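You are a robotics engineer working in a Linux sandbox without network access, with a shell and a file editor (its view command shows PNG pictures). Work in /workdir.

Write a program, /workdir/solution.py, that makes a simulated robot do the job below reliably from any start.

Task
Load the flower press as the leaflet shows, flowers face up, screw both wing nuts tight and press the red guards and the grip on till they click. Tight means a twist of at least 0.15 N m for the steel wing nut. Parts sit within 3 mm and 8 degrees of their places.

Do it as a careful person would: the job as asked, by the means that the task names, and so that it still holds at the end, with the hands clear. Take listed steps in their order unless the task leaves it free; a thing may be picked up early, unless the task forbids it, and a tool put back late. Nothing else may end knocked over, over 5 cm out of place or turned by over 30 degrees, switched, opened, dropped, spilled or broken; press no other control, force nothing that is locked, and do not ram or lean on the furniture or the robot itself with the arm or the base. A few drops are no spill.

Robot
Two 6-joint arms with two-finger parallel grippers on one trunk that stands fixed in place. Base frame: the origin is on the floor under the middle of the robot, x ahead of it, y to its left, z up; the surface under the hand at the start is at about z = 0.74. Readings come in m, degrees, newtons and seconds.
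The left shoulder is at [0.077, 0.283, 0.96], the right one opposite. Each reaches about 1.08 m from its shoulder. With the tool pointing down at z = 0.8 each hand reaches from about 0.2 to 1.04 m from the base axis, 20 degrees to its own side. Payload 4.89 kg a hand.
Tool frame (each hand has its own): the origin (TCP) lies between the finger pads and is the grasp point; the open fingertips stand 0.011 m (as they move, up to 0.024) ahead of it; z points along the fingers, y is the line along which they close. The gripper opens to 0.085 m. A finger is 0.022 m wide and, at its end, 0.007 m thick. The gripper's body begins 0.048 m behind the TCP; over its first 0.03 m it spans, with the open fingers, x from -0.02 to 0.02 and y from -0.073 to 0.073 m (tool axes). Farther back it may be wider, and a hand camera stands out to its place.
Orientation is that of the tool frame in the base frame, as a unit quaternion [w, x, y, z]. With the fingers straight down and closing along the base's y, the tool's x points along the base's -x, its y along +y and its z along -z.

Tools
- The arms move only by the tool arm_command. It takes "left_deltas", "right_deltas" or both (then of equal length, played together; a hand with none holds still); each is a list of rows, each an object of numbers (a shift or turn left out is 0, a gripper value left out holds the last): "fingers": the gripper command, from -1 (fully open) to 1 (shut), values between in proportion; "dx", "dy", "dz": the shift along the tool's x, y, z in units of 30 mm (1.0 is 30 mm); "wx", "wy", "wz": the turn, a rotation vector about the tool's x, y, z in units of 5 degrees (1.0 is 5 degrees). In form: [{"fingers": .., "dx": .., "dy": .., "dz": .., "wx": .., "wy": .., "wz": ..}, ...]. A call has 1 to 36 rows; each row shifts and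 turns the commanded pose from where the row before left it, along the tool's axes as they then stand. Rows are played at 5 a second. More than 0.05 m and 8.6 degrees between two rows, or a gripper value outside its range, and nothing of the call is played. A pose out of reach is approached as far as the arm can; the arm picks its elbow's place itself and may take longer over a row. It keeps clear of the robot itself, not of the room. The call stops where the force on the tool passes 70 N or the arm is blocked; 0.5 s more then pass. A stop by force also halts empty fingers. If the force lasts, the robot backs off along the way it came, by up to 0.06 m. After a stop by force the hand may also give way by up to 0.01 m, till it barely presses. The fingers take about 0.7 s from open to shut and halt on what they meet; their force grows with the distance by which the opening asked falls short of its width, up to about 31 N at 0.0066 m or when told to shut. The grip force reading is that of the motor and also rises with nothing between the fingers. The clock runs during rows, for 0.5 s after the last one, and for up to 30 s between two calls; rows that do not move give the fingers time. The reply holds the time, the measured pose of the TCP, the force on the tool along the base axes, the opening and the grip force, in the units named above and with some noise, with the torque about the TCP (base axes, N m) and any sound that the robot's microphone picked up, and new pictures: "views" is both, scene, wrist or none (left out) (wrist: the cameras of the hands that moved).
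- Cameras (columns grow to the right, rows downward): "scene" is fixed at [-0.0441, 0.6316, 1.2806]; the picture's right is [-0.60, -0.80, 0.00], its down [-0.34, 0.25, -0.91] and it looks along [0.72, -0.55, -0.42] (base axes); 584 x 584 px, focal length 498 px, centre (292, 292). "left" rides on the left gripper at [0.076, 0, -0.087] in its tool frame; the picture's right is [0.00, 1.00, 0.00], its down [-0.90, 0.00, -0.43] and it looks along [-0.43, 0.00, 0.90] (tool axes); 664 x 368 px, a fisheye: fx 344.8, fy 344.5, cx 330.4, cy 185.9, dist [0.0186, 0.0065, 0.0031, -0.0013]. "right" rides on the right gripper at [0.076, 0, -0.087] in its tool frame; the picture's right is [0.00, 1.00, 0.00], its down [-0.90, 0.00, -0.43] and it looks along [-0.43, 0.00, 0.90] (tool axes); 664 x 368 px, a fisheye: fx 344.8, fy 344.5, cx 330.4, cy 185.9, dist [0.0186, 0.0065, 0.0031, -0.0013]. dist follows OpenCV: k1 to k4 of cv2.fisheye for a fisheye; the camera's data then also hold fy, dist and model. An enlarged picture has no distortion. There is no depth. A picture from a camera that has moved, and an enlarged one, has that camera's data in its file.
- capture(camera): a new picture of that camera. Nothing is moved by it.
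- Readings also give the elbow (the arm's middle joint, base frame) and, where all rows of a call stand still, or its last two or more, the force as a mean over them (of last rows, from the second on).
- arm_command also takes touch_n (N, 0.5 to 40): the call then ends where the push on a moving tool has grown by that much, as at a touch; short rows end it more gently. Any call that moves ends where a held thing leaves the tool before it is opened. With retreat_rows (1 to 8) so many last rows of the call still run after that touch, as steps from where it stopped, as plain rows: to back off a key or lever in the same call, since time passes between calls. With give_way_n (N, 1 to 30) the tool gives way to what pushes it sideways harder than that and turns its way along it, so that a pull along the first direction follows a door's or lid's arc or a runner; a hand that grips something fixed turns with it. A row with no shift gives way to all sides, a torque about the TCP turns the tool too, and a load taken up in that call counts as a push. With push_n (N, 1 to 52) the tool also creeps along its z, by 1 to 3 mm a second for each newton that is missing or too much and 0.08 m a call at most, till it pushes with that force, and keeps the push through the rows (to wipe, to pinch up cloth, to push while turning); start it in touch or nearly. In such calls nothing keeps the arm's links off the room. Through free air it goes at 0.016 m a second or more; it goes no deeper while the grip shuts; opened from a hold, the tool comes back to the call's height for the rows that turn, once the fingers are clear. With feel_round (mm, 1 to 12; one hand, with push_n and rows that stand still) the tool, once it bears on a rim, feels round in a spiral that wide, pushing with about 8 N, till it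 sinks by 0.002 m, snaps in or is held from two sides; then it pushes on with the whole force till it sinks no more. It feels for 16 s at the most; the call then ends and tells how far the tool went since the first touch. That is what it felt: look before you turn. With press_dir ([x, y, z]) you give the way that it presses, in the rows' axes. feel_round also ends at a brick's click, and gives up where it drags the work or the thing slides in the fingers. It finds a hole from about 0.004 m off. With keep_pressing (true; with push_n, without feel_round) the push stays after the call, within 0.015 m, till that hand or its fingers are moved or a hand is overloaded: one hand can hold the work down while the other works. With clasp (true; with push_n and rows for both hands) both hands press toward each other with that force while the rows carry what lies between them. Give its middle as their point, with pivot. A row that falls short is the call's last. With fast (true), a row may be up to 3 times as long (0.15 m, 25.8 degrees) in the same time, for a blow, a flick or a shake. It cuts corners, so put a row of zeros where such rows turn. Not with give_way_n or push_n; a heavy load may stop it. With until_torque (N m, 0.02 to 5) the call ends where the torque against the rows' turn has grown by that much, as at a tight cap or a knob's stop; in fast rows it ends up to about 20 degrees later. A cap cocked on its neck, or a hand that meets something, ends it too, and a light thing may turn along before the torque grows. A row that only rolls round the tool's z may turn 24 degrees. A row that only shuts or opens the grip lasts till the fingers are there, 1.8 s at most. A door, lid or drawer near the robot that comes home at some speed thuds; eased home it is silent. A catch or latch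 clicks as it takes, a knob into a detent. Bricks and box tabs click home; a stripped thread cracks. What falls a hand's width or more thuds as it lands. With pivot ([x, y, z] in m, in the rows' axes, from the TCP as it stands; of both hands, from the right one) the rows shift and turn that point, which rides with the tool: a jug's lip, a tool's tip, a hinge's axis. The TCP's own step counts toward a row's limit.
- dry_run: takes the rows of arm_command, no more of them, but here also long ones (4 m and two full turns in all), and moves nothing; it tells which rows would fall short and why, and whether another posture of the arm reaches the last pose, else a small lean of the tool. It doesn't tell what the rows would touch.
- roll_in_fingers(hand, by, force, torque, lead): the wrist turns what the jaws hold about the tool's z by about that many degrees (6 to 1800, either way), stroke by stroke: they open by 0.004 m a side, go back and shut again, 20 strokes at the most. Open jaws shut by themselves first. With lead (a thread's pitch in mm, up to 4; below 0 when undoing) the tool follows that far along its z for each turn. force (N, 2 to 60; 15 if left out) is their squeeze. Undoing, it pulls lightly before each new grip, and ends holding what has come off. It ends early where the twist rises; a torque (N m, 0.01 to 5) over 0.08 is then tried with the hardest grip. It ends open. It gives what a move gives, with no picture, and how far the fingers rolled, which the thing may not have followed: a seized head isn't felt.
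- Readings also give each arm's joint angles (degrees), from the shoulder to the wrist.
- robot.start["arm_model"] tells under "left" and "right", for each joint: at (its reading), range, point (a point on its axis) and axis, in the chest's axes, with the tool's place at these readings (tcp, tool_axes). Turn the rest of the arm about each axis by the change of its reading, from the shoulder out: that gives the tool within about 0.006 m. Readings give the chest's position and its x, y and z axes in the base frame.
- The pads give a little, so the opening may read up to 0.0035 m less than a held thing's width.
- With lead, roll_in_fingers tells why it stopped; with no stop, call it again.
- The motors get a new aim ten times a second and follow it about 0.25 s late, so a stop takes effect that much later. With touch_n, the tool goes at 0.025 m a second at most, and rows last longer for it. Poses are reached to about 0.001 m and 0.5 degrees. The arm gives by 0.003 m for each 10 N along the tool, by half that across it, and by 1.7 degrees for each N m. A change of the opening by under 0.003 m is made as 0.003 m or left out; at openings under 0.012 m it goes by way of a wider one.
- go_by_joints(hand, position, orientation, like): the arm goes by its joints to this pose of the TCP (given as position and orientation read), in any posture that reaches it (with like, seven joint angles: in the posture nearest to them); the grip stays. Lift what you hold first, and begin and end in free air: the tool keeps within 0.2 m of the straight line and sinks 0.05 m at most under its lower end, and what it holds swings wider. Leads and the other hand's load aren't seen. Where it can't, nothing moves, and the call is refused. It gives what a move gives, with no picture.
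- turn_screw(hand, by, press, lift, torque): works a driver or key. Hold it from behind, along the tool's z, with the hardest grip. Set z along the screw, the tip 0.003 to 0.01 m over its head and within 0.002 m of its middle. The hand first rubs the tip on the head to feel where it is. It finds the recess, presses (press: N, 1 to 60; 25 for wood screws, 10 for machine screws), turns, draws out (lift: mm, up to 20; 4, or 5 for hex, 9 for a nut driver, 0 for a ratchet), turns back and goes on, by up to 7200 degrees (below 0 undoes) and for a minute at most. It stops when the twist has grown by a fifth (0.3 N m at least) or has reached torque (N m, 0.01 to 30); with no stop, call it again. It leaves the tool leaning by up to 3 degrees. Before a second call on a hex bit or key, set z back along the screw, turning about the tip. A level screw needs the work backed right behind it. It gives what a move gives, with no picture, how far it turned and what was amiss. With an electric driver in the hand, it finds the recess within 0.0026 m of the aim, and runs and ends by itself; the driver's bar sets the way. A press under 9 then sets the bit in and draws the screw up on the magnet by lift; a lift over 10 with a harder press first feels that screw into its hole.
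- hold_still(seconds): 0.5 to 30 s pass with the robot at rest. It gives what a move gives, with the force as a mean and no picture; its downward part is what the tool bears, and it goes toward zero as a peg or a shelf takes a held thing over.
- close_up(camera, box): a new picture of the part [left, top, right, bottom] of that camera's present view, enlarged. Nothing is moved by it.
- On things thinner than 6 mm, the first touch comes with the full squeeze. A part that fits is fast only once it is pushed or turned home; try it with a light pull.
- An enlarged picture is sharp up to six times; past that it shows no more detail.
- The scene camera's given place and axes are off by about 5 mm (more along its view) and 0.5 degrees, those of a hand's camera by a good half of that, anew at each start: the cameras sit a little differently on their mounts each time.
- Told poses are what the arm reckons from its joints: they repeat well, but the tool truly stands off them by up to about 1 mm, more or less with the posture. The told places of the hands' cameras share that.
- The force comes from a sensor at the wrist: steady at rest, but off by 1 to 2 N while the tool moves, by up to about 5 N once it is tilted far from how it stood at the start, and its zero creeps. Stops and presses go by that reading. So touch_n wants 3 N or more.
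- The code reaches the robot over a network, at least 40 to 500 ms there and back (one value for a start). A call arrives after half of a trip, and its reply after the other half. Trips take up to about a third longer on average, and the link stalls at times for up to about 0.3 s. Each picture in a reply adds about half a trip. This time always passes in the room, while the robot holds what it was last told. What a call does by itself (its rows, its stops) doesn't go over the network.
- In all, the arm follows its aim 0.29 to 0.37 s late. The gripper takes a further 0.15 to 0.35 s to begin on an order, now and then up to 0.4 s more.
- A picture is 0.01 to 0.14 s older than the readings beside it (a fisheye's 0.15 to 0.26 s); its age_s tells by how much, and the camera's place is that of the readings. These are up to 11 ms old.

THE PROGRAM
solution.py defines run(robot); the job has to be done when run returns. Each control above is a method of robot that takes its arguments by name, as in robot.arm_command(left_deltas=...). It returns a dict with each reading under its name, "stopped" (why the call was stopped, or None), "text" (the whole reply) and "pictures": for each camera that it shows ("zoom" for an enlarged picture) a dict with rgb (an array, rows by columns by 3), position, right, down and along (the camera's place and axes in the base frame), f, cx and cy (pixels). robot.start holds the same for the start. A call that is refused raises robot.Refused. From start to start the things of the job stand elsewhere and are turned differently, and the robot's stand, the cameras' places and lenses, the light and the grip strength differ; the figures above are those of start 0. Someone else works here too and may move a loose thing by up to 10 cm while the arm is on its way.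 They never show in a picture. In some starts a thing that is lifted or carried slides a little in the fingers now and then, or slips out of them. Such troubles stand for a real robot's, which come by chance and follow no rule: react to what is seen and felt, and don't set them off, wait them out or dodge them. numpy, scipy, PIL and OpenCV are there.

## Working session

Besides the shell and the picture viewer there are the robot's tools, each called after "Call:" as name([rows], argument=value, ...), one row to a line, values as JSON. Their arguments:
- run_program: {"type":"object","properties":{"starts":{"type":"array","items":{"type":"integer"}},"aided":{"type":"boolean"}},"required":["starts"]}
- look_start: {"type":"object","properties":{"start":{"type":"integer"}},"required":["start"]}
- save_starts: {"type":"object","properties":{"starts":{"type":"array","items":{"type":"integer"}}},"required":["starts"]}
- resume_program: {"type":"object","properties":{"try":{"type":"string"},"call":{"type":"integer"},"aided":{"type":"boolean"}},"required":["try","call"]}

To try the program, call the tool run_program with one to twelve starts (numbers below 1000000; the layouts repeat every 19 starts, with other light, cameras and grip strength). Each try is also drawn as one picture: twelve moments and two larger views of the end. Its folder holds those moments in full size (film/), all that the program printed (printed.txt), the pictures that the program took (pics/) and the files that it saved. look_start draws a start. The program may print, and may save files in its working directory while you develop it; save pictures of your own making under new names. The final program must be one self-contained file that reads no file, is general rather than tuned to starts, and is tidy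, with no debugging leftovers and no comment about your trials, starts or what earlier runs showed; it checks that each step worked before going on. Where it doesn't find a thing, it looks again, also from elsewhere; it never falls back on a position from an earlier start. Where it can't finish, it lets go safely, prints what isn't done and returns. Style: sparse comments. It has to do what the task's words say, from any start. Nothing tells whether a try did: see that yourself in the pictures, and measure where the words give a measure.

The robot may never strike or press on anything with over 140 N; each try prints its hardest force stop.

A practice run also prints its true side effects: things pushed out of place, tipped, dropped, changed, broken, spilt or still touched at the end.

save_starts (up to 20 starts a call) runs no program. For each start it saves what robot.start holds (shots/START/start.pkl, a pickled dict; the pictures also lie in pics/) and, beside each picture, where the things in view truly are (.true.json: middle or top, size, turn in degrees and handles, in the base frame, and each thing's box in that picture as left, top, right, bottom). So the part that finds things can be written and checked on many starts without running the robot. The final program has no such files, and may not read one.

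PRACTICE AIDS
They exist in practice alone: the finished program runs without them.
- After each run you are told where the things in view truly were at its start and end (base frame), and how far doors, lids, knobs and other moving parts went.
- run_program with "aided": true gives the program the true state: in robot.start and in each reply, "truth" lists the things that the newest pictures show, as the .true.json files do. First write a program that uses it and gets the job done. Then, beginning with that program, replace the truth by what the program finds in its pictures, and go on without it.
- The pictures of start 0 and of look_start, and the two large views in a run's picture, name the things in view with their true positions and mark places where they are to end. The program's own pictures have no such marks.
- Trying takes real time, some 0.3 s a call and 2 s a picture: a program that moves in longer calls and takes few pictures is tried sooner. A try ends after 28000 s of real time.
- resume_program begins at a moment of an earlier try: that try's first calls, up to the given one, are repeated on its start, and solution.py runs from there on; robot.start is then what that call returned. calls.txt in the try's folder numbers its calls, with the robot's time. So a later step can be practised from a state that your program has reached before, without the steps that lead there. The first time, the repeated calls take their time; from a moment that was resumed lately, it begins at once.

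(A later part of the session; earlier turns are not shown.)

```bash
cd /workdir; cat src/e_find.py
```

```text
# ---------------------------------------------------------------- finding things

BINS = 12


def gradients(image):
    """Edge strength (0 to 1, soft shadows left out) and the direction across the edge."""
    gx, gy = (cv2.Sobel(image, cv2.CV_32F, dx, 1 - dx, scale=1 / 8) for dx in (1, 0))
    product = lambda a, b: cv2.transform(a * b, np.full((1, 3), 3.0)) - 8 / 9 * (a @ np.ones(3, 'f')) * (b @ np.ones(3, 'f'))
    along, across = product(gx, gx) - product(gy, gy), 2 * product(gx, gy)
    strength = np.hypot(along, across) ** 0.5
    strength = np.maximum(strength - 0.7 * cv2.GaussianBlur(strength, (0, 0), 2.5), 0)
    return strength ** 2 / (strength ** 2 + 4), np.arctan2(across, along) / 2


def facing(direction, radians):
    """Near 1 where the direction is within some 15 degrees of this one."""
    square = np.cos(direction - np.float32(radians)) ** 2
    fourth = square * square
    return fourth * fourth * fourth


def edge_channels(view):
    """Maps of about 1 mm a pixel that tell how near an edge of each direction is, and their scale."""
    if view.channels is None:
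        scale = min(1, (view.pose.p[2] - TABLE) / MM / view.f)
        strength, direction = gradients(cv2.resize(view.smooth, None, fx=scale, fy=scale, interpolation=cv2.INTER_AREA))
        maps = [cv2.dilate(strength * facing(direction, k * np.pi / BINS), np.ones((3, 3))) for k in range(BINS)]
        view.channels = np.uint8(255 * cv2.GaussianBlur(np.stack(maps, -1), (0, 0), 1.0) + 0.5), scale
    return view.channels


def sees(view, points):
    return ~lookup(view.hidden, view.project(points), True)


def showing(views, points, most=4):
    shares = [(sees(view, points).mean() / (1 + np.linalg.norm(view.pose.p - points.mean(0))), view) for view in views]
    return [view for share, view in sorted(shares, key=lambda s: -s[0])[:most] if share > 0.3]


def from_above(view, image, grid):
    return cv2.remap(image, view.project(grid).astype(np.float32), None, cv2.INTER_LINEAR)


def level_grid(centre, reach, z, step):
    steps = np.arange(-reach, reach + step / 2, step)
    return np.stack(np.broadcast_arrays(centre[0] + steps[None], centre[1] + steps[:, None], z), -1)


def in_work_area(points):
    return (points[..., 0] > 0.4) & (points[..., 0] < 1.1) & (np.abs(points[..., 1]) < 0.68)


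def peaks(score, size, floor, most):
    rows, columns = np.nonzero((score == cv2.dilate(score, np.ones((size, size)))) & (score > floor))
    return sorted(zip(rows, columns), key=lambda at: -score[at])[:most]


def oblongs(view, size, z):
    """Scores and poses of the outlines of about this length and width that the view shows on this level."""
    step, middle = 1.5 * MM, view.on_level(np.array(view.hidden.shape[::-1]) / 2, z)
    grid = level_grid(middle, min(0.27, 0.8 * np.linalg.norm(middle - view.pose.p)), z, step)
    seen = cv2.erode(sees(view, grid).astype(np.float32), np.ones((5, 5)))
    strength, direction = gradients(from_above(view, cv2.GaussianBlur(view.smooth, (0, 0), view.f / 800), grid))
    n = len(grid)
    best, best_yaw = np.zeros((n, n), np.float32), np.zeros((n, n))
    for yaw in range(0, 180, 3):
        rotation = cv2.getRotationMatrix2D(((n - 1) / 2, (n - 1) / 2), yaw, 1)
        score = 1
        for axis, order, slack, power in ((0, 1, 3, 1 / 3), (1, -1, 7, 1 / 6)):
            response = strength * facing(direction, np.radians(yaw + 90 - 90 * axis)) * seen + 0.12 * (1 - seen)
            response = cv2.dilate(cv2.warpAffine(response, rotation, (n, n)), np.ones((3, 1)[::order]))
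            response = cv2.blur(response, (int(0.85 * size[axis] / step) | 1, 1)[::order])
            response = 0.8 * cv2.dilate(response, np.ones((slack, 1)[::order])) + 0.2 * response + 1e-3
            half = round(size[1 - axis] / 2 / step)
            score = score * cv2.pow(np.roll(response, half, axis) * np.roll(response, -half, axis), power)
        score = cv2.warpAffine(score, rotation, (n, n), flags=cv2.INTER_LINEAR | cv2.WARP_INVERSE_MAP)
        best_yaw[score > best] = yaw
        best = np.maximum(best, score)
    return [(best[at], Pose(grid[at], turn(Z, best_yaw[at]))) for at in peaks(best * seen * in_work_area(grid), 17, 0.4, 10)]


def lumps(views, grid, known):
    """Places of the grid where edges of all directions gather, outside the known things."""
    total, count = np.zeros(grid.shape[:2], np.float32), 0.3
    for view in views:
        channels, scale = edge_channels(view)
        blocked = view.hidden | covered(view, [piece for thing in known for piece in thing.pieces()], 4 / scale)
        clear = cv2.resize(np.float32(~blocked), channels.shape[1::-1])[..., None]
        pooled = cv2.GaussianBlur(channels * clear / 255, (0, 0), 7)
        roundness = cv2.resize(np.exp(np.log(pooled + 1e-3).mean(2)), view.hidden.shape[::-1])
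        seen = sees(view, grid)
        total, count = total + from_above(view, roundness, grid) * seen, count + seen
    score = cv2.GaussianBlur(np.float32(total / count), (0, 0), 1.5) * in_work_area(grid)
    return [grid[at] for at in peaks(score, 11, 0.09, 200)]


def search(shape, pose, views, spread, rounds, frame=None, count=400):
    """The pose within the spread (mm and degrees along and about the part's axes) whose outline meets most edges."""
    random, spread, score = np.random.default_rng(0), np.array(spread, float), 0.0
    for _ in range(rounds):
        pivot, inner = pivot_of(shape, pose, frame)
        steps = random.uniform(-1, 1, (count, 6)) * spread * (np.arange(count) > 0)[:, None]
        turns = pivot.R @ Rotation.from_rotvec(np.radians(steps[:, 3:])).as_matrix()
        places = pivot(steps[:, :3] * MM)
        total, weight = np.zeros(count), 15.0
        for view in views:
            points, normals = outline(shape, pose, view, 50)
            channels, scale = edge_channels(view)
            pixels = view.project(inner(points) @ turns.transpose(0, 2, 1) + places[:, None]) * scale + scale / 2
            x, y = np.moveaxis(np.clip(pixels, 0, np.array(channels.shape[1::-1]) - 1).astype(int), -1, 0)
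            bins = np.round(np.arctan2(normals[:, 1], normals[:, 0]) / np.pi * BINS).astype(int) % BINS
            total += channels[y, x, bins].sum(1) / 255
            weight += len(points)
        k = total.argmax()
        pose, score, spread = Pose(places[k], turns[k]) * inner, total[k] / weight, spread / 2
    return pose, score


def best_of(shape, guesses, views, finalists=3, frame=None):
    """The best pose near any of these (pose, spread) guesses, and its quality from 0 to 1. The first is always tried."""
    rough = [search(shape, pose, views, spread, 1, frame) + (np.array(spread),) for pose, spread in guesses]
    results = []
    for pose, _, spread in rough[:1] + sorted(rough[1:], key=lambda r: -r[1])[:finalists - 1]:
        pose, score = search(shape, pose, views, spread * 0.6, 2, frame)
        pose, share = fit(shape, pose, views, np.minimum(spread, (2, 2, 2, 8, 8, 8)), (2, 1.2, 0.8, 0.6), frame)
        results.append((pose, (score + share) / 2))
    return max(results, key=lambda r: r[1])


def calibrate(things, views):
    """Finds how one hand's camera truly sits, together with the poses of these things."""
    first, step = [thing.pose for thing in things], np.zeros(6 + 6 * len(things))
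    pairs = [(thing, view) for thing in things for view in views if sees(view, thing.pose(thing.shape.points)).mean() > 0.4]

    def apply(step):
        views[0].error[:] = step[:6] * (3, 3, 6, 0.5, 0.5, 0.5)
        for view in views:
            view.correct()
        for thing, pose, own in zip(things, first, step[6:].reshape(-1, 6)):
            thing.pose = pose.nudged(8 * own)

    found = [(edge_marks(t.shape, best_of(t.shape, [(t.pose, (18, 14, 8, 3, 2, 2))], [v])[0], v, 1.5 * MM), t, v) for t, v in pairs]
    for reach in np.array((20, 8, 4, 2.5, 1.5, 1, 0.6)) * MM:
        if reach < 3 * MM:
            found = [(edge_marks(t.shape, t.pose, v, reach), t, v) for t, v in pairs]
        found = [entry for entry in found if entry[0]]
        errors = lambda s: apply(s) or np.concatenate([misfit(m, t.pose, v) for m, t, v in found]) / (0.35 * reach)
        step = improve(errors, np.concatenate([m[3] for m, _, _ in found]), step)
        apply(step)
    return np.percentile([agreement(thing.shape, thing.pose, [view]) for thing, view in pairs], 25)


def tint(rgb):
    """Log red over green, log blue over green, and log green."""
    logs = np.log(rgb.astype(np.float32) + 8)
    return np.stack([logs[..., 0] - logs[..., 1], logs[..., 2] - logs[..., 1], logs[..., 1]], -1)


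def wood(view):
    tints = tint(view.rgb[::6, ::6][~view.hidden[::6, ::6]])
    likely = tints[(np.abs(tints[:, 0] - 0.15) < 0.13) & (np.abs(tints[:, 1] + 0.32) < 0.17) & (tints[:, 2] > 4.6)]
    return np.median(np.vstack([likely] + [(0.12, -0.28, 5.2)] * 200), 0)


FLOWERS = {'pink': (-0.21, -0.69, -0.55), 'yellow': (-0.14, -0.25, -1.39),
           'blue': (-1.35, -1.01, -0.48), 'purple': (-0.85, -1.2, -0.58)}


def flower_on(sheet, views):
    """The colour of the flower on a sheet's upper face and the end that it points to, or None."""
    points = box(range(-46, 47), range(-16, 17), (4,))
    along, marks = [], []
    for view in views:
        seen = points[sees(view, sheet.pose(points))]
        if len(seen) > len(points) / 3:
            logs = np.log(from_above(view, view.rgb, sheet.pose(seen)[None])[0].astype(float) + 8)
            along.append(seen[:, 0])
            marks.append(logs - np.median(logs[logs.sum(1) >= np.median(logs.sum(1))], 0))
    if not marks:
        return None
    along, marks = np.concatenate(along), np.vstack(marks)
    leaves = (marks[:, 1] - np.maximum(marks[:, 0], marks[:, 2]) > 0.12) & (marks[:, 1] < -0.15)
    petals = (marks.min(1) < -0.4) & ~leaves & (np.ptp(marks, axis=1) > 0.25)
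    if min(leaves.mean(), petals.mean()) < 0.015:
        return None
    colour = np.median(marks[petals], 0)
    return min(FLOWERS, key=lambda name: angle(colour, FLOWERS[name])), np.sign(along[petals].mean() - along[leaves].mean())


def identify(thing, views):
    """Whether the thing has the colours of its kind. A sheet gets its name, and its x toward the flower."""
    tints = []
    for view in views:
        inside = covered(view, [thing.pose(piece) for piece in thing.shape.pieces]) & ~view.hidden
        inside = cv2.erode(inside.view(np.uint8), np.ones((3, 3))) > 0
        if inside.sum() > 20:
            tints.append(np.median(tint(view.rgb[inside][::3]), 0) - wood(view))
    if not tints:
        return False
    (red, blue, light), bluest, yellowest = np.median(tints, 0), np.max(tints, 0)[1], np.min(tints, 0)[1]
    green, darkest = red < -0.3 and blue < 0.22, light < -0.9 and blue > -0.18
    if thing.kind == 'sheet' and not green:
        plain = 'divider' if red > 0.02 and yellowest < -0.1 else 'blank' if blue > 0.15 or red < -0.04 else None
        name, end = flower_on(thing, views) or (plain, 1)
        if not name:
            return False
        thing.name, thing.pose = name, thing.pose * Pose(R=turn(Z, 180 * (end < 0)))
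    return {'sheet': not (green or darkest), 'base': red > 0.15 and light < -0.55, 'top': green, 'guard': red > 0.55,
            'nut': red < 0.04 and bluest > 0.1, 'washer': -0.15 < red < 0.55 and yellowest < -0.6,
            'grip': abs(red) < 0.17 and -0.4 < blue < 0.05}[thing.kind]


def lying(yaw):
    return turn(Z, yaw) @ turn(X, 90)


YAWS = range(0, 360, 30)
RESTS = {
    'washer': [(np.eye(3), (8, 8, 6, 40, 40, 0))] + [(lying(yaw), (8, 6, 8, 15, 15, 0)) for yaw in YAWS[:6]],
    'nut': [(lying(yaw) @ turn(X, 8), (8, 4, 8, 20, 15, 15)) for yaw in YAWS] + [(turn(Z, yaw), (8, 8, 4, 5, 5, 15)) for yaw in YAWS[:6]],
    'guard': [(R, (7, 7, 3, 2, 2, 0)) for R in (np.eye(3), turn(X, 180))] + [(lying(yaw), (7, 4, 7, 5, 15, 0)) for yaw in YAWS],
    'grip': [(lying(yaw), (10, 4, 13, 15, 15, 0)) for yaw in YAWS] + [(R, (10, 10, 6, 5, 5, 0)) for R in (np.eye(3), turn(X, 180))],
}
SURE = {'sheet': 0.6, 'top': 0.6, 'base': 0.5, 'washer': 0.5, 'nut': 0.52, 'guard': 0.45, 'grip': 0.47}


def examine(thing, views, thorough=False):
    """Takes the thing's pose anew from views of about its place. Tells whether it is there."""
    shape = thing.shape
    if thing.kind in BOARDS:
        guesses = [(thing.pose, (8, 8, 3, 1, 1, 4) if thing.kind == 'base' else (8, 5, 8, roll, roll / 2, 3)) for roll in (4, 24)]
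        if thorough and thing.kind != 'base':
            level = Pose(thing.middle, turn(Z, heading(thing.pose.R[:, 0])))
            leans = [turn(X, s * roll) for s in (-1, 1) for roll in (38, 55, 72)] + [turn(Y, pitch) for pitch in (-22, 22)]
            guesses += [(level * Pose(R=R) * Pose(-shape.middle), (10, 9, 9, 11, 8, 3)) for R in leans]
    else:
        guesses = [(thing.pose, (3, 3, 3, 8, 8, 8 * (thing.kind == 'nut')))]
        guesses += [(Pose(thing.middle, R) * Pose(-shape.middle), spread) for R, spread in RESTS[thing.kind]]
    thing.pose, thing.quality = best_of(shape, guesses, views, 4 + 3 * thorough + 2 * (thing.kind == 'grip'))
    thing.pose = thing.pose.shifted(Z * max(0, TABLE - thing.pose(shape.points)[:, 2].min()))
    if thing.kind == 'washer' and thing.pose.R[2, 2] < 0:
        thing.pose = thing.pose * Pose(2 * shape.middle, turn(X, 180))
    return thing.quality > SURE[thing.kind] and identify(thing, views)


def distinct(things):
    kept = []
    for thing in sorted(things, key=lambda thing: -thing.quality):
        if not any(np.linalg.norm(other.middle - thing.middle) < min(0.02, thing.shape.size[0]) for other in kept):
            kept.append(thing)
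    return kept


def coincide(thing, other):
    """Whether the two would take up the same room."""
    if thing.kind in BOARDS and other.kind not in BOARDS:
        return False
    inside = np.abs(other.pose.inverse()(thing.middle) - other.shape.middle) < other.shape.size / 2 + 0.001
    return inside.all() or thing.kind == other.kind and thing.name == other.name and np.linalg.norm(thing.middle - other.middle) < 0.012


def holes_show(board, views):
    face_on = [view for view in views if unit(view.pose.p - board.middle) @ board.pose.R[:, 2] > 0.4]
    return agreement(Shape(board.shape.rims), board.pose, face_on) > 0.35


def find_boards(kinds, views, levels, thorough=False):
    """The boards of these kinds that the views show with their upper faces about on these levels."""
    sizes = {kind: tuple(SHAPES['base' if kind == 'base' else 'sheet'].size) for kind in kinds}
    outlines = {size: [o for view, z, share in itertools.product(views, levels, (1, 0.7)[:1 + thorough])
                       for o in oblongs(view, (size[0], share * size[1]), z)] for size in set(sizes.values())}
    things = []
    for kind in kinds:
        drop = Z * (SHAPES[kind].size[2] if kind != 'top' else 0.005)
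        for thing in distinct(Thing(kind, pose.shifted(-drop), quality=score) for score, pose in outlines[sizes[kind]]):
            seeing = showing(views, thing.pose(thing.shape.points))
            if (thorough or identify(thing, seeing[:1])) and examine(thing, seeing, thorough):
                things += [thing] * (not thorough or holes_show(thing, seeing))
    return distinct(things)


def find_press(press, parts, views):
    """The press's pose, by the outline of whatever lies on top of it."""
    board = ([press] + [part for part in parts if part.kind in BOARDS])[-1]
    z = TABLE + board.shape.size[2] + (0 if board is press else board.pose.p[2])
    found = [press.pose] + [pose for view in views for _, pose in oblongs(view, board.shape.size, z)]
    yaw = heading(press.pose.R[:, 0])
    guesses = [(Pose([*pose.p[:2], TABLE], turn(Z, yaw + wrap(heading(pose.R[:, 0]) - yaw, 180))), (7, 5, 0.5, 0, 0, 4))
               for pose in found if apart(pose.p, press.pose.p) < 0.25]
    return best_of(press.shape, guesses, views, 6)[0]


def find_small(kinds, views, spots):
    things = []
    for spot, kind in itertools.product(spots, kinds):
        thing = Thing(kind, Pose(spot + Z * 0.005 * (kind == 'grip') - SHAPES[kind].middle))
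        seeing = showing(views, spot + box((-15, 15), (-15, 15), (0,)), 3)
        if seeing and examine(thing, seeing):
            things.append(thing)
    return distinct(things)


class Ground:
    """A map of the table: where it is bare, how high rails and unknown lumps are, and what stands behind the work."""
    STEP, RAIL, LUMP = 3 * MM, 8 * MM, 19 * MM

    def __init__(self):
        self.grid = level_grid((0.75, 0), 0.7, TABLE + 0.004, self.STEP)
        self.height = np.zeros(self.grid.shape[:2])
        self.inside = self.table = np.zeros(self.height.shape, bool)
        self.front, self.walls = 0, np.zeros((0, 3))

    def cells(self, points):
        return (np.asarray(points)[..., :2] - self.grid[0, 0, :2]) / self.STEP

    def fill(self, points, margin=0):
        mask = np.zeros(self.height.shape, np.uint8)
        cv2.fillConvexPoly(mask, cv2.convexHull(np.round(self.cells(points)).astype(np.int32)), 1)
        return ndimage.maximum_filter(mask, 2 * margin + 1) > 0

    def survey(self, views, things):
        edges, foreign, count = (np.zeros(self.height.shape) for _ in range(3))
        for view in views:
            blocked = view.hidden | covered(view, [piece for thing in things for piece in thing.pieces()], view.f / 60)
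            seen = ~lookup(blocked, view.project(self.grid), True)
            edges += seen * from_above(view, cv2.dilate(gradients(view.smooth)[0], np.ones((5, 5))), self.grid)
            foreign += seen * (np.abs(tint(from_above(view, view.rgb, self.grid)) - wood(view))[..., :2].max(2) > 0.13)
            count += seen
        solid = lambda mask, size: ndimage.binary_opening(ndimage.binary_closing(mask, np.ones((3, 3))), np.ones((size, size)))
        rough, foreign = solid(edges > 0.4 * count, 4), foreign > 0.7 * count
        self.height = np.where(rough & solid(foreign, 4), self.LUMP, self.RAIL * rough)
        for thing in things:
            self.account_for(thing)
        patches = ndimage.label(self.height)[0]
        self.height[(np.bincount(patches.ravel())[patches] < 50) & (self.height < self.LUMP)] = 0

        cloud, foreign = np.vstack([thing.cloud() for thing in things]), solid(foreign, 11)
        self.front, among = cloud[:, 0].min(), self.fill(cloud)
        around = np.stack([cloud.min(0) / MM - [0, 20, 0], cloud.max(0) / MM + [70, 20, 0]], 1)
        self.inside = self.fill(box(*around)) & ~ndimage.maximum_filter(foreign, 17) | among
        self.table = among | (ndimage.distance_transform_edt(~among) * self.STEP < 0.22) & ~ndimage.maximum_filter(foreign, 7)
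        tall = foreign & ~among & (self.grid[..., 0] > np.median([thing.middle[0] for thing in things]) + 0.1)
        rise = 3 * ndimage.distance_transform_edt(tall) * self.STEP
        self.walls = (self.grid + Z * rise[..., None])[::3, ::3][(tall & (rise < 0.25))[::3, ::3]]

    def account_for(self, thing):
        """Takes a known thing out of the map. Under one that lies raised there may be rails, and shadow round it."""
        raised = thing.kind in ('sheet', 'top', 'washer') and thing.middle[2] - TABLE > thing.shape.middle[2] + 0.003
        self.height[self.fill(thing.cloud(), 5) & (self.height > self.RAIL) & (raised and thing.kind != 'washer')] = self.RAIL
        self.height[self.fill(thing.cloud())] = self.RAIL * raised

    def exposure(self, point):
        """The cost of handling a thing so near the table's front that it could fall off."""
        return 20 * max(0, self.front + 0.09 - point[0])

    def points(self, height):
        return self.grid[(self.height == height) & self.inside] * [1, 1, 0] + Z * (TABLE + height)

    def bareness(self, things):
        """For each cell, how far the table is bare around it."""
        taken = (self.height > 0) | ~self.inside
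        for thing in things:
            taken |= self.fill(thing.cloud())
        return ndimage.distance_transform_edt(~taken) * self.STEP
```

```bash
cd /workdir; sed -n 1,360p src/h_job.py
```

```text
# ---------------------------------------------------------------- the job

Step = namedtuple('Step', 'name x z')
PLATES = ('divider', 'pink', 'divider', 'yellow', 'divider', 'blue', 'divider', 'purple', 'divider', 'top')
STEPS = [Step(name, 0, BASE_TOP + i * SHEET) for i, name in enumerate(PLATES)]
STEPS += [Step(name, x, z) for name, z in (('washer', STACK_TOP), ('nut', 76), ('guard', 94.5)) for x in (-STUD_X, STUD_X)]
STEPS += [Step('grip', 0, STACK_TOP - 6)]
HOME = {'nut': STACK_TOP + 5, 'guard': 92, 'grip': STACK_TOP - 10}
OPEN, FORK, FORK_OPEN, SLACK, TIGHT = 0.085, 0.018, 0.046, 0.004, 0.29
LEVEL = np.eye(3)

SURVEY = [(0.57, 0.42, 15), (0.69, 0.47, 12), (0.76, 0.42, -6), (0.69, 0.27, 12), (0.76, 0.12, -6), (0.69, 0.07, 12), (0.57, 0.12, 15)]
ROUNDABOUT = [(0.25, 0, 22), (0.22, -75, 0), (0.28, -130, -5), (0.25, -30, -22), (0.2, 0, 0), (0.25, 40, -20),
              (0.28, 120, -5), (0.22, 75, 18)]


def kind_of(name):
    return name if name in SHAPES else 'sheet'


class Job:
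    def __init__(self, robot):
        self.arms = [Arm(robot, 'left'), Arm(robot, 'right')]
        self.ground, self.press = Ground(), None
        self.things, self.parts, self.failed = [], [], []
        self.todo = list(STEPS)
        self.taken = self.lost = self.offered = None

    # ------------------------------------------------------------ moving about

    def known(self):
        return self.things + [self.press] * bool(self.press)

    def boards(self):
        return [thing for thing in self.things if thing.kind in BOARDS]

    def space(self, *but, more=()):
        clouds = [thing.cloud() for thing in self.known() if thing not in but]
        return Space([*clouds, self.ground.walls, *more], *map(self.ground.points, (Ground.RAIL, Ground.LUMP)), self.failed)

    def travel(self, arm, goal, opening=None, beside=False):
        """Moves a hand through free air; the other one goes to rest first, unless it is to stay beside it."""
        other = self.arms[arm is self.arms[0]]
        if not beside:
            self.rest(other)
        space = self.space(arm.load and self.taken[0], more=[other.cloud()])
        if opening is not None and abs(opening - arm.opening) < 0.003:
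            opening = None
        for _ in range(2):
            up, across, down = space.route(arm, goal, max(arm.opening, opening or 0))
            if (arm.follow(up + across + down, still=0) if opening is None else
                    arm.follow(up, still=0) or arm.follow(across + down, opening, max(0, 7 - len(across + down)))):
                raise Trouble(f'the {arm.name} hand was stopped on its way')
            if np.linalg.norm(arm.pose.p - goal.p) < 0.004 and np.trace(goal.R.T @ arm.pose.R) > 2.997:
                arm.aim = arm.aim.shifted(0.4 * (arm.pose.p - arm.aim.p))
                return
            arm.aim = arm.pose
        raise Trouble(f'the {arm.name} hand does not come to its place')

    def rest(self, arm):
        if np.linalg.norm(arm.aim.p - arm.rest.p) > 0.01:
            self.travel(arm, arm.rest, beside=True)

    # ------------------------------------------------------------ looking

    def survey(self, arm, shift=(0, 0, 0), yaw=0):
        views = []
        for x, y, tilt in SURVEY:
            R = downward(yaw * arm.side, tilt)
            eye = (np.array([x, y, 1.1]) + shift) * [1, arm.side, 1]
            self.travel(arm, arm.drawn_in(Pose(eye - R @ CAMERA_MOUNT.p, R)), OPEN)
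            views.append(arm.look())
        return views

    def views_of(self, point, distance, count=2, width=1.0, but=None):
        """Pictures of the point from sides that differ and from which nothing hides it."""
        space, others = self.space(), self.space(but).points
        others = others[(others[:, 2] > point[2] + 0.008) & (np.linalg.norm(others - point, axis=1) > 0.03)] - point
        options = []
        for arm, yaw, tilt, more in itertools.product(self.arms, range(-90, 91, 30), (-6, -22, -38), (0, 0.04, 0.1)):
            pose = vantage(point, distance + more, heading(point - arm.shoulder) + yaw, tilt)
            cost = arm.strain(pose) + 12 * more - tilt / 40 - 2 * arm.side * point[1] + 0.3 * (arm.aim.p[0] < 0.51)
            if cost < np.inf:
                ray = unit(pose(CAMERA_MOUNT.p) - point)
                hidden = np.linalg.norm(np.cross(others, ray), axis=1).min(initial=1) < 0.015
                options.append((cost + 2 * hidden, arm, pose, ray))
        views, rays = [], []
        while options and len(views) < count:
            options.sort(key=lambda o: -o[0] - sum(2 * max(0, 1 - angle(o[3], ray) / 40) + 5 * (o[1] is not arm) for ray in rays))
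            _, chosen, pose, ray = options.pop()
            if space.free(chosen, pose, OPEN, 10):
                arm = chosen
                self.travel(arm, pose, OPEN)
                views.append(arm.look(point, width))
                rays.append(ray)
        return views

    def inspect(self, thing):
        size = thing.shape.size.max()
        views = self.views_of(thing.middle, 0.15 + size / 2, width=size + 0.09, but=thing)
        return bool(views) and examine(thing, views, True)

    def confirm(self, thing):
        """Looks at a known thing from close by, and forgets it if it is not there."""
        middle = thing.middle
        if not self.inspect(thing):
            self.things.remove(thing)
            self.lost = middle
        return thing in self.things

    def missing(self):
        """What is still needed and not known; a blank sheet may be a missing flower that lies face down."""
        known = Counter(thing.name for thing in self.things)
        missing = Counter(step.name for step in self.todo) - known
        return missing + Counter(blank=sum(missing[name] for name in FLOWERS) - known['blank'])

    def adopt(self, candidates, close_by):
        """Adds the best of the candidates to the known things, as far as such things are missing."""
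        for thing in sorted(candidates, key=lambda thing: -thing.quality):
            present = self.known() + [part.at(self.press.pose * part.pose) for part in self.parts]
            new = lambda: self.missing()[thing.name] and not any(coincide(thing, other) for other in present)
            if new() and (not close_by or self.inspect(thing) and new()):
                self.things.append(thing)
                self.ground.account_for(thing)

    def search(self, views, levels, close_by=True, thorough=False):
        kinds = {kind_of(name) for name in self.missing()}
        self.adopt(find_boards(kinds & set(BOARDS), views, [TABLE + level * MM for level in levels], thorough), close_by)
        if kinds - set(BOARDS):
            spots = lumps(views, level_grid((0.75, 0), 0.68, TABLE + 0.009, 0.002), self.known())
            spots = [spot for spot in spots if lookup(self.ground.table, self.ground.cells(spot))][:40]
            spots += list(self.press.pose(box(range(-45, 46, 15), (-10, 10), (STACK_TOP + 7,)))) * (len(self.parts) >= len(PLATES))
            self.adopt(find_small(sorted(kinds - set(BOARDS)), views, spots), close_by)

    def calibrate(self, arm, views):
        """Finds how the hand's camera sits, from pictures taken round some sheets."""
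        for attempt in range(3):
            sheets = [thing for thing in find_boards(['sheet'], views, [TABLE + 0.014]) if thing.name != 'blank']
            if sheets:
                middle = min(sheets, key=lambda t: apart(t.middle, (0.68, 0.3 * arm.side)) + angle(t.pose.R[:, 2], Z) / 100).middle
                for distance, yaw, tilt in ROUNDABOUT:
                    pose = vantage(middle, distance, yaw, tilt)
                    if arm.strain(pose) < np.inf and self.space().free(arm, pose, OPEN, 12):
                        self.travel(arm, pose, OPEN)
                        views = views + [arm.look()]
                if calibrate(sorted(sheets, key=lambda t: apart(t.middle, middle))[:3], views) > 0.5:
                    return
            arm.camera_error[:] = 0
            views = self.survey(arm, (-0.02 * attempt, 0.03, 0))
        raise Trouble(f'the {arm.name} camera could not be calibrated')

    def look_around(self):
        """Calibrates both cameras and finds the press and its parts."""
        views = []
        for arm in self.arms:
            own = self.survey(arm)
            self.things = find_boards(['base'], own, [TABLE + 0.014])
            self.calibrate(arm, own)
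            views += own
        self.things = []
        for attempt in range(3):
            bases = find_boards(['base'], views, [TABLE + 0.014])
            if bases:
                self.press = bases[0]
                self.adopt(find_boards(['sheet', 'top'], views, [TABLE + 0.014]), False)
                self.ground.survey(views, self.known())
                self.search(views, (), False)
                self.ground.survey(views, self.known())
                return
            views = self.survey_anew(attempt)
        raise Trouble('the base of the press was not found')

    def survey_anew(self, attempt):
        shift, yaw = (((0.03, 0.05, -0.03), -15), ((-0.04, -0.05, -0.05), 20), ((0, 0.1, 0), 0))[attempt % 3]
        return [view for arm in self.arms for view in self.survey(arm, shift, yaw)]

    def look_for_lost(self):
        """Looks round the place where a thing went missing, then over the whole table."""
        point, self.lost = np.array([*self.lost[:2], TABLE + 0.02]), None
        wanted = sum(self.missing().values())
        views = self.views_of(point, 0.33, 4, but=self.press)
        self.search(views, (14, 36, 60, 95) if apart(point, self.press.middle) < 0.2 else (14,), thorough=True)
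        if sum(self.missing().values()) >= wanted:
            self.search(self.survey_anew(0), (14,))

    def choose(self, things, step):
        """The one that was last handled, else the one that is easiest to bring to the step's seat."""
        def effort(thing):
            move = self.plan(thing, self.seats(step)) if len(things) > 1 else None
            return (move.cost if move else 20) + 3 * apart(thing.middle, self.press.middle)

        return self.taken[0] if self.taken and self.taken[0] in things else min(things, key=effort)

    def fetch(self, step):
        """A thing for this step whose pose has just been taken from close by."""
        name = step.name
        for attempt in range(6):
            if self.lost is not None:
                self.look_for_lost()
            names = [name] + ['blank'] * (name in FLOWERS and self.missing()[name])
            named = [thing for thing in self.things if thing.name in names]
            if not named:
                self.search(self.survey_anew(attempt + 1), (14, 50), thorough=attempt > 1)
                continue
            thing = self.choose(named, step)
            if self.confirm(thing) and thing.name in names:
                return thing
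        raise GiveUp(f'no {name} can be found')

    def fit_press(self, views, twist=3):
        """Corrects the press's pose, by its top alone if the rest is not plain. Tells whether it is about where it was."""
        first = Pose([*self.press.pose.p[:2], TABLE], turn(Z, heading(self.press.pose.R[:, 0])))
        for shape, sure in zip([self.press.shape] + self.press.shape.extras[2:], (0.5, 0.6)):
            pose, quality = fit(shape, first, views, (3, 3, 0.5, 0.05, 0.05, twist))
            if quality > sure:
                self.press.pose = Pose(pose.p, turn(Z, heading(pose.R[:, 0])))
                return True
        return False

    def see_press(self, views=None):
        """Takes the press's pose anew, and looks further afield if it has been moved."""
        centre = lambda: self.press.pose(Z * 0.045)
        views = views or self.views_of(centre(), 0.24, but=self.press)
        for attempt in range(3):
            if self.fit_press(views):
                return
            wide = self.survey_anew(attempt) if attempt else self.views_of(centre(), 0.36, 3, but=self.press)
            self.press.pose = find_press(self.press, self.parts, wide)
            views = self.views_of(centre(), 0.24, but=self.press)
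        raise Trouble('the press cannot be found')

    def see_part(self, step, pose, spread):
        """The step's part in the press's frame if it is seen about at this pose there, else None."""
        part = Thing(kind_of(step.name), pose)
        others = [other for other in self.parts if other.step != step]
        self.press.shape = press_shape(others + [part])
        try:
            views = self.views_of(self.press.pose(part.middle * [0.6, 1, 1]), 0.23, but=self.press)
            self.see_press(views)
        finally:
            self.press.shape = press_shape(self.parts)
        shape = part.shape if part.kind != 'grip' else SHAPES['head']
        guesses = [(self.press.pose * pose * Pose(R=turn(Z, yaw)), (1, 1, spread, 2, 1, 1 if part.kind in BOARDS else 15))
                   for yaw in (range(0, 180, 30) if part.kind == 'nut' else (0,))]
        part.pose, part.quality = best_of(shape, guesses, views)
        if part.quality < SURE[part.kind] - 0.05 or not identify(part, views) or part.name != step.name:
            return None
        seen = self.press.pose.inverse() * part.pose
        if apart(seen.p, pose.p) > 0.003 or angle(seen.R[:, 2], Z) > 8:
            return None
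        height = step.z * MM if part.kind in BOARDS else seen.p[2]
        part.pose, part.step = Pose([*seen.p[:2], height], turn(Z, heading(seen.R[:, 0]))), step
        return part

    def note(self, part):
        self.parts = [other for other in self.parts if other.step != part.step] + [part]
        self.press.shape = press_shape(self.parts)

    def see_load(self, arm, width=1.0):
        """Takes the held thing's pose in the hand anew. Returns the picture, with that thing masked."""
        view, (thing, frame) = arm.look(arm.carried.middle, width), (arm.carried, arm.pose.R)
        pose, quality = fit(thing.shape, thing.pose, [view], (2, 0.7, 1.5, 2, 5, 2), frame=frame)
        if quality < 0.7:
            slid, _ = best_of(thing.shape, [(thing.pose, (s, 1, s, 4, 2.5 * s, 3)) for s in (4, 8, 12)], [view], frame=frame)
            pose, quality = max((pose, quality), (slid, agreement(thing.shape, slid, [view]) - 0.05), key=lambda r: r[1])
        if quality < 0.4:
            raise Trouble(f'the {thing.name} is not seen in the hand')
        arm.load.pose = arm.pose.inverse() * pose
        return masked(view, arm.carried)

    # ------------------------------------------------------------ planning

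    def seats(self, step):
        kind = kind_of(step.name)
        flowers = [heading(part.pose.R[:, 0]) for part in self.parts if part.name in FLOWERS]
        yaws = range(0, 360, 180 if kind in BOARDS else 15)
        if step.name in FLOWERS and flowers:
            yaws = [180 * round(flowers[0] / 180)]
        rise = (STUD_TOP + 15 - step.z) * MM if kind != 'grip' else 0.03
        return [Place(0, self.press.pose * Pose(np.array([step.x, 0, step.z]) * MM, turn(Z, yaw)), rise, HOLDS[kind].lean,
                      HOLDS[kind].drop, 180 * (kind == 'nut')) for yaw in yaws]

    def spots(self, thing, near, rests, margin, step=0.015):
        """Places on bare table for the thing in these attitudes, the nearest first."""
        bare, places = self.ground.bareness([t for t in self.known() if t is not thing]), []
        grid = level_grid(near, 0.3, TABLE, step).reshape(-1, 3)
        for cost, R in rests:
            cloud = SHAPES[thing.kind].cloud @ R.T
            centres = grid[lookup(bare, self.ground.cells(grid)) > margin]
            room = lookup(bare, self.ground.cells(centres[:, None] + cloud[::7])).min(1)
            places += [Place(cost + 12 * apart(p, near) + 40 * max(0, 2 * margin - free) + self.ground.exposure(p),
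                             Pose(p - Z * cloud[:, 2].min(), R), 0.04, 56, 11 if thing.kind in BOARDS else 5)
                       for p, free in zip(centres, room) if free >= margin]
        return sorted(places, key=lambda place: place.cost)

    def stands(self, sheet):
        """Places where the sheet, held near its upper end, stands so that it falls onto its other face."""
        flat = self.spots(sheet, (sheet.middle + [0.68, 0, 0]) / 2, [(0, turn(Z, yaw)) for yaw in YAWS], 0.008)[:200]
        ends = [Pose(-X * 0.073, turn(Y, -80)) * Pose([0.075, 0, 0.004], turn(Y, 180) @ turn(Z, end)) for end in (0, 180)]
        return [Place(place.cost, place.pose * end, 0.04, 68, 0, above=TABLE + 0.115) for place in flat for end in ends]

    def plan(self, thing, places):
        return plan(self.arms, thing, places, self.space(), self.space(thing))

    def onward(self, thing, places, leads_on, tries=6):
        """The best move to one of the places from which the work can go on."""
        for _ in range(tries):
            move = self.plan(thing, places[:400])
            if not move or leads_on(thing.at(move.place.pose)):
                return move
            places = [place for place in places if apart(place.pose.p, move.place.pose.p) > 0.02]

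    def detour(self, thing, goals):
        """A move that sets the thing down where, and how, it is easier to bring to one of these places."""
        near = (thing.middle + [0.62, self.press.middle[1], 0]) / 2
        margin = 0.008 if thing.kind in BOARDS else 0.012
        up = thing.pose.R[2]
        if thing.kind == 'grip':
            attitude = lying(0)
        else:
            # What is let go within 30 degrees of upright rights itself.
            attitude = turn(np.cross(up, Z), np.clip(angle(up, Z) - 78, 0, 30))

        def leads_on(moved):
            if thing.kind != 'grip':
                moved = moved.at(Pose([*moved.pose.p[:2], TABLE], moved.pose.R @ attitude.T))
            return plan(self.arms, moved, goals, self.space(thing, more=[moved.cloud()]), self.space(thing))

        move = self.onward(thing, self.spots(thing, near, [(0, turn(Z, yaw) @ attitude) for yaw in YAWS], margin), leads_on)
        if move or thing.kind in BOARDS:
            return move
        places = self.spots(thing, near, [(0, lying(yaw)) for yaw in (-130, -90, -50)], 0.02)
        return self.plan(thing, [place for place in places if apart(place.pose.p, thing.pose.p) > 0.03][:400])

    def hemmed_in(self, thing):
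        """Whether nothing but other loose things keeps the fingers from this one."""
        lifted = [Place(0, thing.pose.shifted(Z * 0.02), 0, 56, 0)]
        alone = self.space(*self.things)
        return bool(plan(self.arms, thing, lifted, alone, alone)) and not self.plan(thing, lifted)

    def workable(self, press, reserve=0.0):
        space = self.space(self.press, *self.boards())
        return handy(self.arms, press, reserve) and all(any(teams(self.arms, press, x, space, reserve)) for x in (-STUD_X, STUD_X))

    def in_the_way(self, press):
        """The small things that would lie close to the press."""
        return [thing for thing in self.things if thing.kind not in BOARDS and
                (np.abs(press.pose.inverse()(thing.middle)) < press.shape.size / 2 + 0.033)[:2].all()]

    def nearer_press(self):
        """A move that brings the press within easy reach, once small things are out of its way."""
        press, yaw, job = self.press, heading(self.press.pose.R[:, 0]), copy.copy(self)
        job.things = self.boards()
        places = job.spots(press, press.pose.p, [(abs(d) / 40, turn(Z, yaw + d)) for d in range(-90, 91, 15)], 0.005, 0.01)
        places = (place._replace(cost=place.cost + len(self.in_the_way(press.at(place.pose))))
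                  for place in places if handy(self.arms, press.at(place.pose), 0.008))
        places = sorted(itertools.islice(places, 400), key=lambda place: place.cost)
        return job.onward(press, places, lambda moved: self.workable(moved, 0.008), 12)
```

```bash
cd /workdir; sed -n 360,700p src/h_job.py
```

```text
        return job.onward(press, places, lambda moved: self.workable(moved, 0.008), 12)

    # ------------------------------------------------------------ handling

    def take(self, thing, move):
        arm, hold, grasp = move.arm, HOLDS[thing.kind], move.grasp
        self.travel(arm, thing.pose * grasp.held.inverse() * STANDOFF, (hold.width + SPARE) * MM)
        view = arm.look(thing.middle, thing.shape.size.max() + 0.06)
        pose, quality = fit(thing.shape, thing.pose, [view], (2, 2, 0.5, 1, 1, 2), frame=LEVEL)
        tool = pose * grasp.held.inverse()
        self.failed.append(tool)
        if quality < 0.4 or apart(pose(thing.shape.middle), thing.middle) > 0.004:
            raise Trouble(f'the {thing.name} is not where it was')
        if not arm.feel(tool):
            low = height_of(tool, gripper_boxes(arm.opening)) < 2
            further = 0.003 if low else arm.pose.p[2] - tool.p[2]
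            if further > 0.7 * MM:
                arm.feel(arm.aim.shifted(-Z * further))
        often = len(failures(thing, self.failed)) > 2
        if grasp.depth - (arm.pose.inverse() * tool).p[2] / MM < max(hold.least, 0 if often else grasp.depth - 3.5):
            arm.move(tool * STANDOFF)
            raise Trouble(f'something is in the way of the fingers at the {thing.name}')
        if abs(arm.grip(0) / MM - hold.width + 0.5) > 3.5:
            arm.grip((hold.width + SPARE) * MM)
            raise Trouble(f'the fingers did not close on the {thing.name}')
        self.failed.pop()
        held = arm.pose.inverse() * pose
        arm.load = thing.at(Pose(-Y * held(thing.shape.middle)[1]) * held)
        self.taken = thing, arm.aim
        self.forget_clicks()
        if thing in self.things:
            self.things.remove(thing)

    def forget_clicks(self):
        for arm in self.arms:
            arm.clicked = False

    def release(self, arm):
        thing = arm.carried
        arm.grip((HOLDS[thing.kind].width + SPARE) * MM)
        return thing

    def set_down(self, arm, goal):
        """Lowers the held thing onto the table at the pose that goal() gives for the hand."""
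        self.travel(arm, goal().shifted(Z * 0.03))
        self.see_load(arm)
        for _ in range(2):
            if arm.pose.p[2] - goal().p[2] > 0.003 and arm.feel(goal().shifted(-Z * 0.002)):
                arm.move(arm.aim.shifted(Z * 0.5 * MM))
        if arm.pose.p[2] - goal().p[2] > 0.015:
            raise Trouble('something lies on the place that was to be free')
        return self.release(arm)

    def shift(self, thing, move):
        self.take(thing, move)
        self.set_down(move.arm, lambda: move.place.pose * move.arm.load.pose.inverse())
        thing.pose = move.place.pose
        if thing is not self.press:
            self.things.append(thing)

    def clear_round(self, thing):
        """Sets aside one of the things that lie next to this one. Tells whether there was one."""
        points = thing.cloud()[::3]
        gap = lambda other: 0 if other in self.in_the_way(thing) else cdist(points, other.cloud()).min()
        for other in sorted((other for other in self.things if other is not thing and gap(other) < 0.06), key=gap):
            rests = [(0, turn(Z, yaw) @ (other.pose.R if other.kind in HOME else LEVEL)) for yaw in YAWS]
            keep_off = np.vstack([points, self.press.cloud()[::3]])
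            places = (place for place in self.spots(other, other.middle, rests, 0.008)
                      if cdist(place.pose(other.shape.points[::5]), keep_off).min() > 0.06)
            places = list(itertools.islice(places, 400))
            if self.plan(other, places):
                if self.confirm(other) and (move := self.plan(other, places)):
                    self.shift(other, move)
                return True
        return False

    def clear_slide(self, thing, options):
        """The cheapest of the (cost, arm, tool, way) options along which the shut fingers are clear."""
        space = self.space(thing)
        for cost, arm, tool, way in sorted(options, key=lambda option: option[0]):
            poses = [tool.shifted(way * share) for share in (0, 0.5, 1)]
            if cost < np.inf and all(min(space.room(arm, pose, 0), space.gap(pose, finger_boxes(0))) >= 1 for pose in poses):
                self.travel(arm, tool.shifted(Z * (np.ptp(thing.cloud()[:, 2]) + 0.012)), 0.0)
                self.things.remove(thing)
                self.failed, self.lost = [], thing.middle + way
                return arm, tool, way
        raise Trouble(f'there is no way to move the {thing.name}')

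    def drag(self, thing):
        """Pulls a flat thing toward bare table, with the shut fingertips on top of it."""
        middle, half = thing.middle, self.press.shape.size / 2
        local = self.press.pose.inverse()(middle)
        outward = self.press.pose.R @ unit((local - np.clip(local, -half, half)) * [1, 1, 0])
        flat = turn(Z, heading(thing.pose.R[:, 0]))
        ways = [(place.pose(thing.shape.middle) - middle) * [1, 1, 0] for place in self.spots(thing, middle, [(0, flat)], 0.014)]
        way = next((way for way in ways if np.linalg.norm(way) > 0.02 and unit(way) @ outward > -0.05), outward * 0.04)
        way, options = unit(way) * min(0.07, np.linalg.norm(way)), []
        for arm, yaw, tilt, out in itertools.product(self.arms, range(0, 360, 15), (0, 20, 35), (0, 4, 8, 12, 16)):
            R = downward(heading(self.press.pose.R[:, 0]) + yaw, tilt)
            tool = Pose(middle + outward * out * MM - R @ [-0.011 * (tilt > 0), 0, finger_reach(0)], R)
            options.append((arm.strain(tool) + tilt / 30 + out / 10, arm, tool, way))
        arm, tool, way = self.clear_slide(thing, options)
        arm.feel(tool.shifted(Z * (TABLE - middle[2])))
        for _ in range(int(np.linalg.norm(way) / 0.005)):
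            if arm.push(4, arm.path(arm.aim, arm.aim.shifted(unit(way) * 0.005), 0.002)) or np.hypot(*arm.force[:2]) > 9:
                break

    def shove(self, thing):
        """Pushes a small thing toward bare table, with the shut fingertips behind it."""
        middle, cloud, options = thing.middle, thing.cloud(), []
        bare = self.ground.bareness([other for other in self.known() if other is not thing])
        for arm, yaw, quarter, tilt in itertools.product(self.arms, range(0, 360, 15), range(0, 360, 90), (0, 25)):
            way, R = turn(Z, yaw) @ X, downward(yaw + quarter, tilt)
            tool = Pose(middle - way * (((middle - cloud) @ way).max() + 0.017) - R @ Z * finger_reach(0), R)
            tool = tool.shifted(Z * (cloud[:, 2].min() - TABLE + (2.5 - height_of(tool, finger_boxes(0))) * MM))
            room = np.minimum(0.03, lookup(bare, self.ground.cells(middle + np.outer((-0.02, 0.015, 0.03, 0.04), way)))).mean()
            options.append((arm.strain(tool) + tilt / 30 - 200 * room + 3 * self.ground.exposure(middle + way * 0.04), arm, tool, way * 0.04))
        arm, tool, way = self.clear_slide(thing, options)
        if arm.feel(tool):
            arm.move(arm.aim.shifted(Z * MM))
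        arm.feel(arm.aim.shifted(way), 5, 0.04)
        arm.move(arm.aim.shifted(-way / 8))

    def put_on(self, step, move):
        """Threads the held part onto its studs, or into its hole, and lets it go there."""
        arm, kind = move.arm, move.arm.load.kind
        seat, entry = self.press.pose.inverse() * move.place.pose, STACK_TOP if kind == 'grip' else STUD_TOP
        goal = lambda z: self.press.pose * seat.shifted(Z * (z - step.z) * MM) * arm.load.pose.inverse()
        height = lambda: self.press.pose.inverse()(arm.carried.pose.p)[2] / MM
        self.offered = seat
        for _ in range(3):
            aside = self.press.pose.R[:, 1] * 0.07 * (kind in BOARDS)
            standoff = min((goal(entry + 22).shifted(s * aside) for s in (-1, 1)), key=lambda pose: self.ground.exposure(
                pose.p - X * 0.05) + apart(pose.p, arm.shoulder) + 100 * apart(pose.p, arm.drawn_in(pose).p))
            self.travel(arm, arm.drawn_in(standoff))
            if not self.fit_press([self.see_load(arm)], 0.25 if kind in BOARDS else 3):
                raise Trouble('the press is not where it was')
            arm.move(arm.drawn_in(goal(entry + 8 + 14 * (kind in BOARDS))))
            self.see_load(arm, arm.load.shape.size.max() + 0.04)
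            if arm.strain(goal(step.z), -0.008) == np.inf or angle(goal(0).R[:, 2], -Z) > move.place.lean + 10:
                raise Trouble(f'the {step.name} has slid too far in the fingers')
            arm.settle(goal(entry + 3))
            if arm.feel(goal(entry - 9)) and kind not in BOARDS and height() > entry - 3:
                arm.push(6)
                if height() > entry - 3:
                    arm.push(8, feel_round=3)
            if height() < entry - 3:
                break
        else:
            raise Trouble(f'the {step.name} does not go on')
        if kind == 'nut':
            arm.feel(goal(step.z - 4), 3)
            arm.push(4, arm.turning(180, goal(0)(arm.load.pose.p), 7.5))
        elif kind not in HOME:
            drop = release_height(arm, move.place._replace(pose=self.press.pose * seat), arm.load.pose,
                                  HOLDS[kind].width, self.space())
            if arm.feel(goal(step.z + (move.drop + 5 if drop is None else drop) + 0.5), 6, 0.006):
                arm.move(arm.aim.shifted(Z * MM))
        self.release(arm)

    def recover(self):
        """Puts back what a hand still holds, or notes where it has lost it."""
        for arm in self.arms:
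            if not arm.load:
                continue
            (thing, tool), width = self.taken, HOLDS[arm.load.kind].width * MM
            if arm.opening > width - 0.006:
                try:
                    self.travel(arm, tool.shifted(Z * 0.03))
                    arm.feel(tool)
                    thing.pose = self.release(arm).pose
                    self.things += [thing] * (thing is not self.press)
                    continue
                except Trouble:
                    pass
            self.lost = None if thing is self.press else arm.carried.middle
            arm.grip(width + SPARE * MM)

    # ------------------------------------------------------------ the steps

    def bring_press_near(self):
        for _ in range(5):
            if self.workable(self.press):
                return
            self.see_press()
            move = self.nearer_press()
            there = self.press.at(move.place.pose) if move else self.press
            if move and not self.in_the_way(there) and (move := self.plan(self.press, [move.place])):
                self.shift(self.press, move)
                self.see_press()
            elif not self.clear_round(there):
                raise Trouble('there is no way to bring the press within reach')

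    def load(self, step):
        """Does one piece of what is needed to get the step's part in place. Tells whether it is there."""
        if self.offered:
            if self.taken[0] in self.things:
                self.see_press()
            elif part := self.see_part(step, self.offered, 3):
                self.note(part)
                self.lost = self.taken = self.offered = None
                return True
            elif self.lost is None:
                self.lost = self.press.pose(self.offered.p)
            self.offered = None
        self.bring_press_near()
        thing = self.fetch(step)
        goals = self.seats(step) if thing.name == step.name else self.stands(thing)
        move = self.plan(thing, goals)
        if move and thing.name == step.name:
            self.take(thing, move)
            self.put_on(step, move)
        elif move := move or self.detour(thing, goals):
            self.shift(thing, move)
        elif not (self.hemmed_in(thing) and self.clear_round(thing)):
            (self.shove if thing.kind in HOME else self.drag)(thing)
        return False

    def stroke(self, arm, axis):
        """Half a turn of the nut between the loosely shut fingers. Tells whether it has become tight."""
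        zero, end = arm.moment[2], arm.posture(arm.aim)[1] + 180
        arm.grip(FORK)
        twist = 0
        for _ in range(4):
            left = wrap(end - arm.posture(arm.aim)[1] - 90) + 90
            stopped = arm.follow(arm.turning(max(left, 5), axis, 5.2), until_torque=max(0.1, 0.25 - max(0, twist)))
            twist = arm.moment[2] - zero
            if twist > TIGHT or not stopped:
                arm.grip(FORK_OPEN)
                return twist > TIGHT
            if arm.opening > FORK + 0.004 or 'left the tool' in arm.reply['stopped']:
                break
        raise Trouble('the fingers slip on the nut')

    def tighten(self, step, attempt):
        nut = self.see_part(step, self.parts[-1].pose, 4) if attempt else self.parts[-1]
        options = list(teams(self.arms, self.press, step.x, self.space(self.press)))
        if not nut or not options:
            self.bring_press_near()
            raise Trouble('the nut cannot be worked on')
        worker, helper, stop = options[attempt % len(options)]
        wings = heading((self.press.pose * nut.pose).R[:, 0])
        forks = [over_press(self.press, step.x, HOME['nut'] + 4.4 + finger_reach(FORK) / MM, downward(wings + d))
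                 for d in range(0, 360, 10) if abs(wrap(d, 180)) <= 20]
        fork = min(forks, key=lambda pose: abs(worker.posture(pose)[1] + 90))
        self.travel(helper, stop * STANDOFF, 0.0)
        helper.feel(stop)
        helper.feel(helper.aim.shifted(self.press.pose.R[:, 1] * -np.sign(step.x) * SLACK))
        try:
            self.travel(worker, worker.drawn_in(fork.shifted(Z * 0.04)), FORK_OPEN, beside=True)
            before = self.press.pose([step.x * MM, 0, 0])
            if not self.fit_press([worker.look()]):
                raise Trouble('the press is not where it was')
            fork = fork.shifted(self.press.pose([step.x * MM, 0, 0]) - before)
            if worker.feel(fork.shifted(Z * MM)):
                raise Trouble('the fingers do not come down beside the nut')
            worker.settle(fork)
            for _ in range(15):
                tight = self.stroke(worker, fork.p)
                if tight:
                    break
                worker.move(fork)
        finally:
            worker.grip(FORK_OPEN)
            helper.move(stop * STANDOFF)
            self.rest(worker)
        nut = self.see_part(step, Pose([*nut.pose.p[:2], HOME['nut'] * MM]), 2)
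        if nut:
            self.note(nut)
        return bool(nut) and tight

    def press_home(self, step, attempt):
        part = self.see_part(step, self.parts[-1].pose, 3) if attempt else self.parts[-1]
        if not part:
            raise Trouble(f'the {step.name} is not seen on the press')
        space, top = self.space(), (part.pose.p[2] + part.shape.size[2] + finger_reach(0)) / MM
        poses = [(arm, over_press(self.press, step.x, top, downward(yaw))) for arm in self.arms for yaw in range(-90, 91, 15)]
        arm, tool = min(poses, key=lambda p: p[0].strain(p[1]) + 5 * (space.room(p[0], p[1].shifted(Z * 0.006), 0) < 3))
        clicked = lambda: any(arm.clicked for arm in self.arms)
        self.travel(arm, arm.drawn_in(tool.shifted(Z * 0.025)), 0.0)
        if not arm.feel(tool.shifted(-Z * 0.005)):
            raise Trouble(f'the fingers missed the {step.name}')
        for newtons in (12, 22, 32, 42, 52, 52):
            if newtons <= 22 or not clicked():
                arm.push(newtons)
        arm.move(tool.shifted(Z * 0.012))
        part = self.see_part(step, Pose([*part.pose.p[:2], HOME[step.name] * MM]), 2)
        if part:
            self.note(part)
        return bool(part) and clicked()

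    def persist(self, action, tries):
        for attempt in range(tries):
            try:
                if action(attempt):
                    return
            except Trouble as trouble:
                print(f'Trying again: {trouble}.')
                self.recover()
        raise GiveUp('it failed too often')

    def do(self):
        self.persist(lambda _: self.look_around() or True, 2)
        for step in STEPS:
            self.persist(lambda _: self.load(step), 16)
            if step.name in HOME:
                finish = self.tighten if step.name == 'nut' else self.press_home
                self.persist(lambda attempt: finish(step, attempt), 6)
            self.todo.remove(step)

    def withdraw(self):
        self.recover()
        for arm in self.arms:
            self.rest(arm)


def run(robot):
    job = Job(robot)
    try:
        job.do()
    except (GiveUp, robot.Refused) as reason:
        print(f'Stopped: {reason}. Not done: {", ".join(step.name for step in job.todo)}.')
    try:
        job.withdraw()
    except (Trouble, robot.Refused) as reason:
        print(f'The hands could not go to rest: {reason}.')
```

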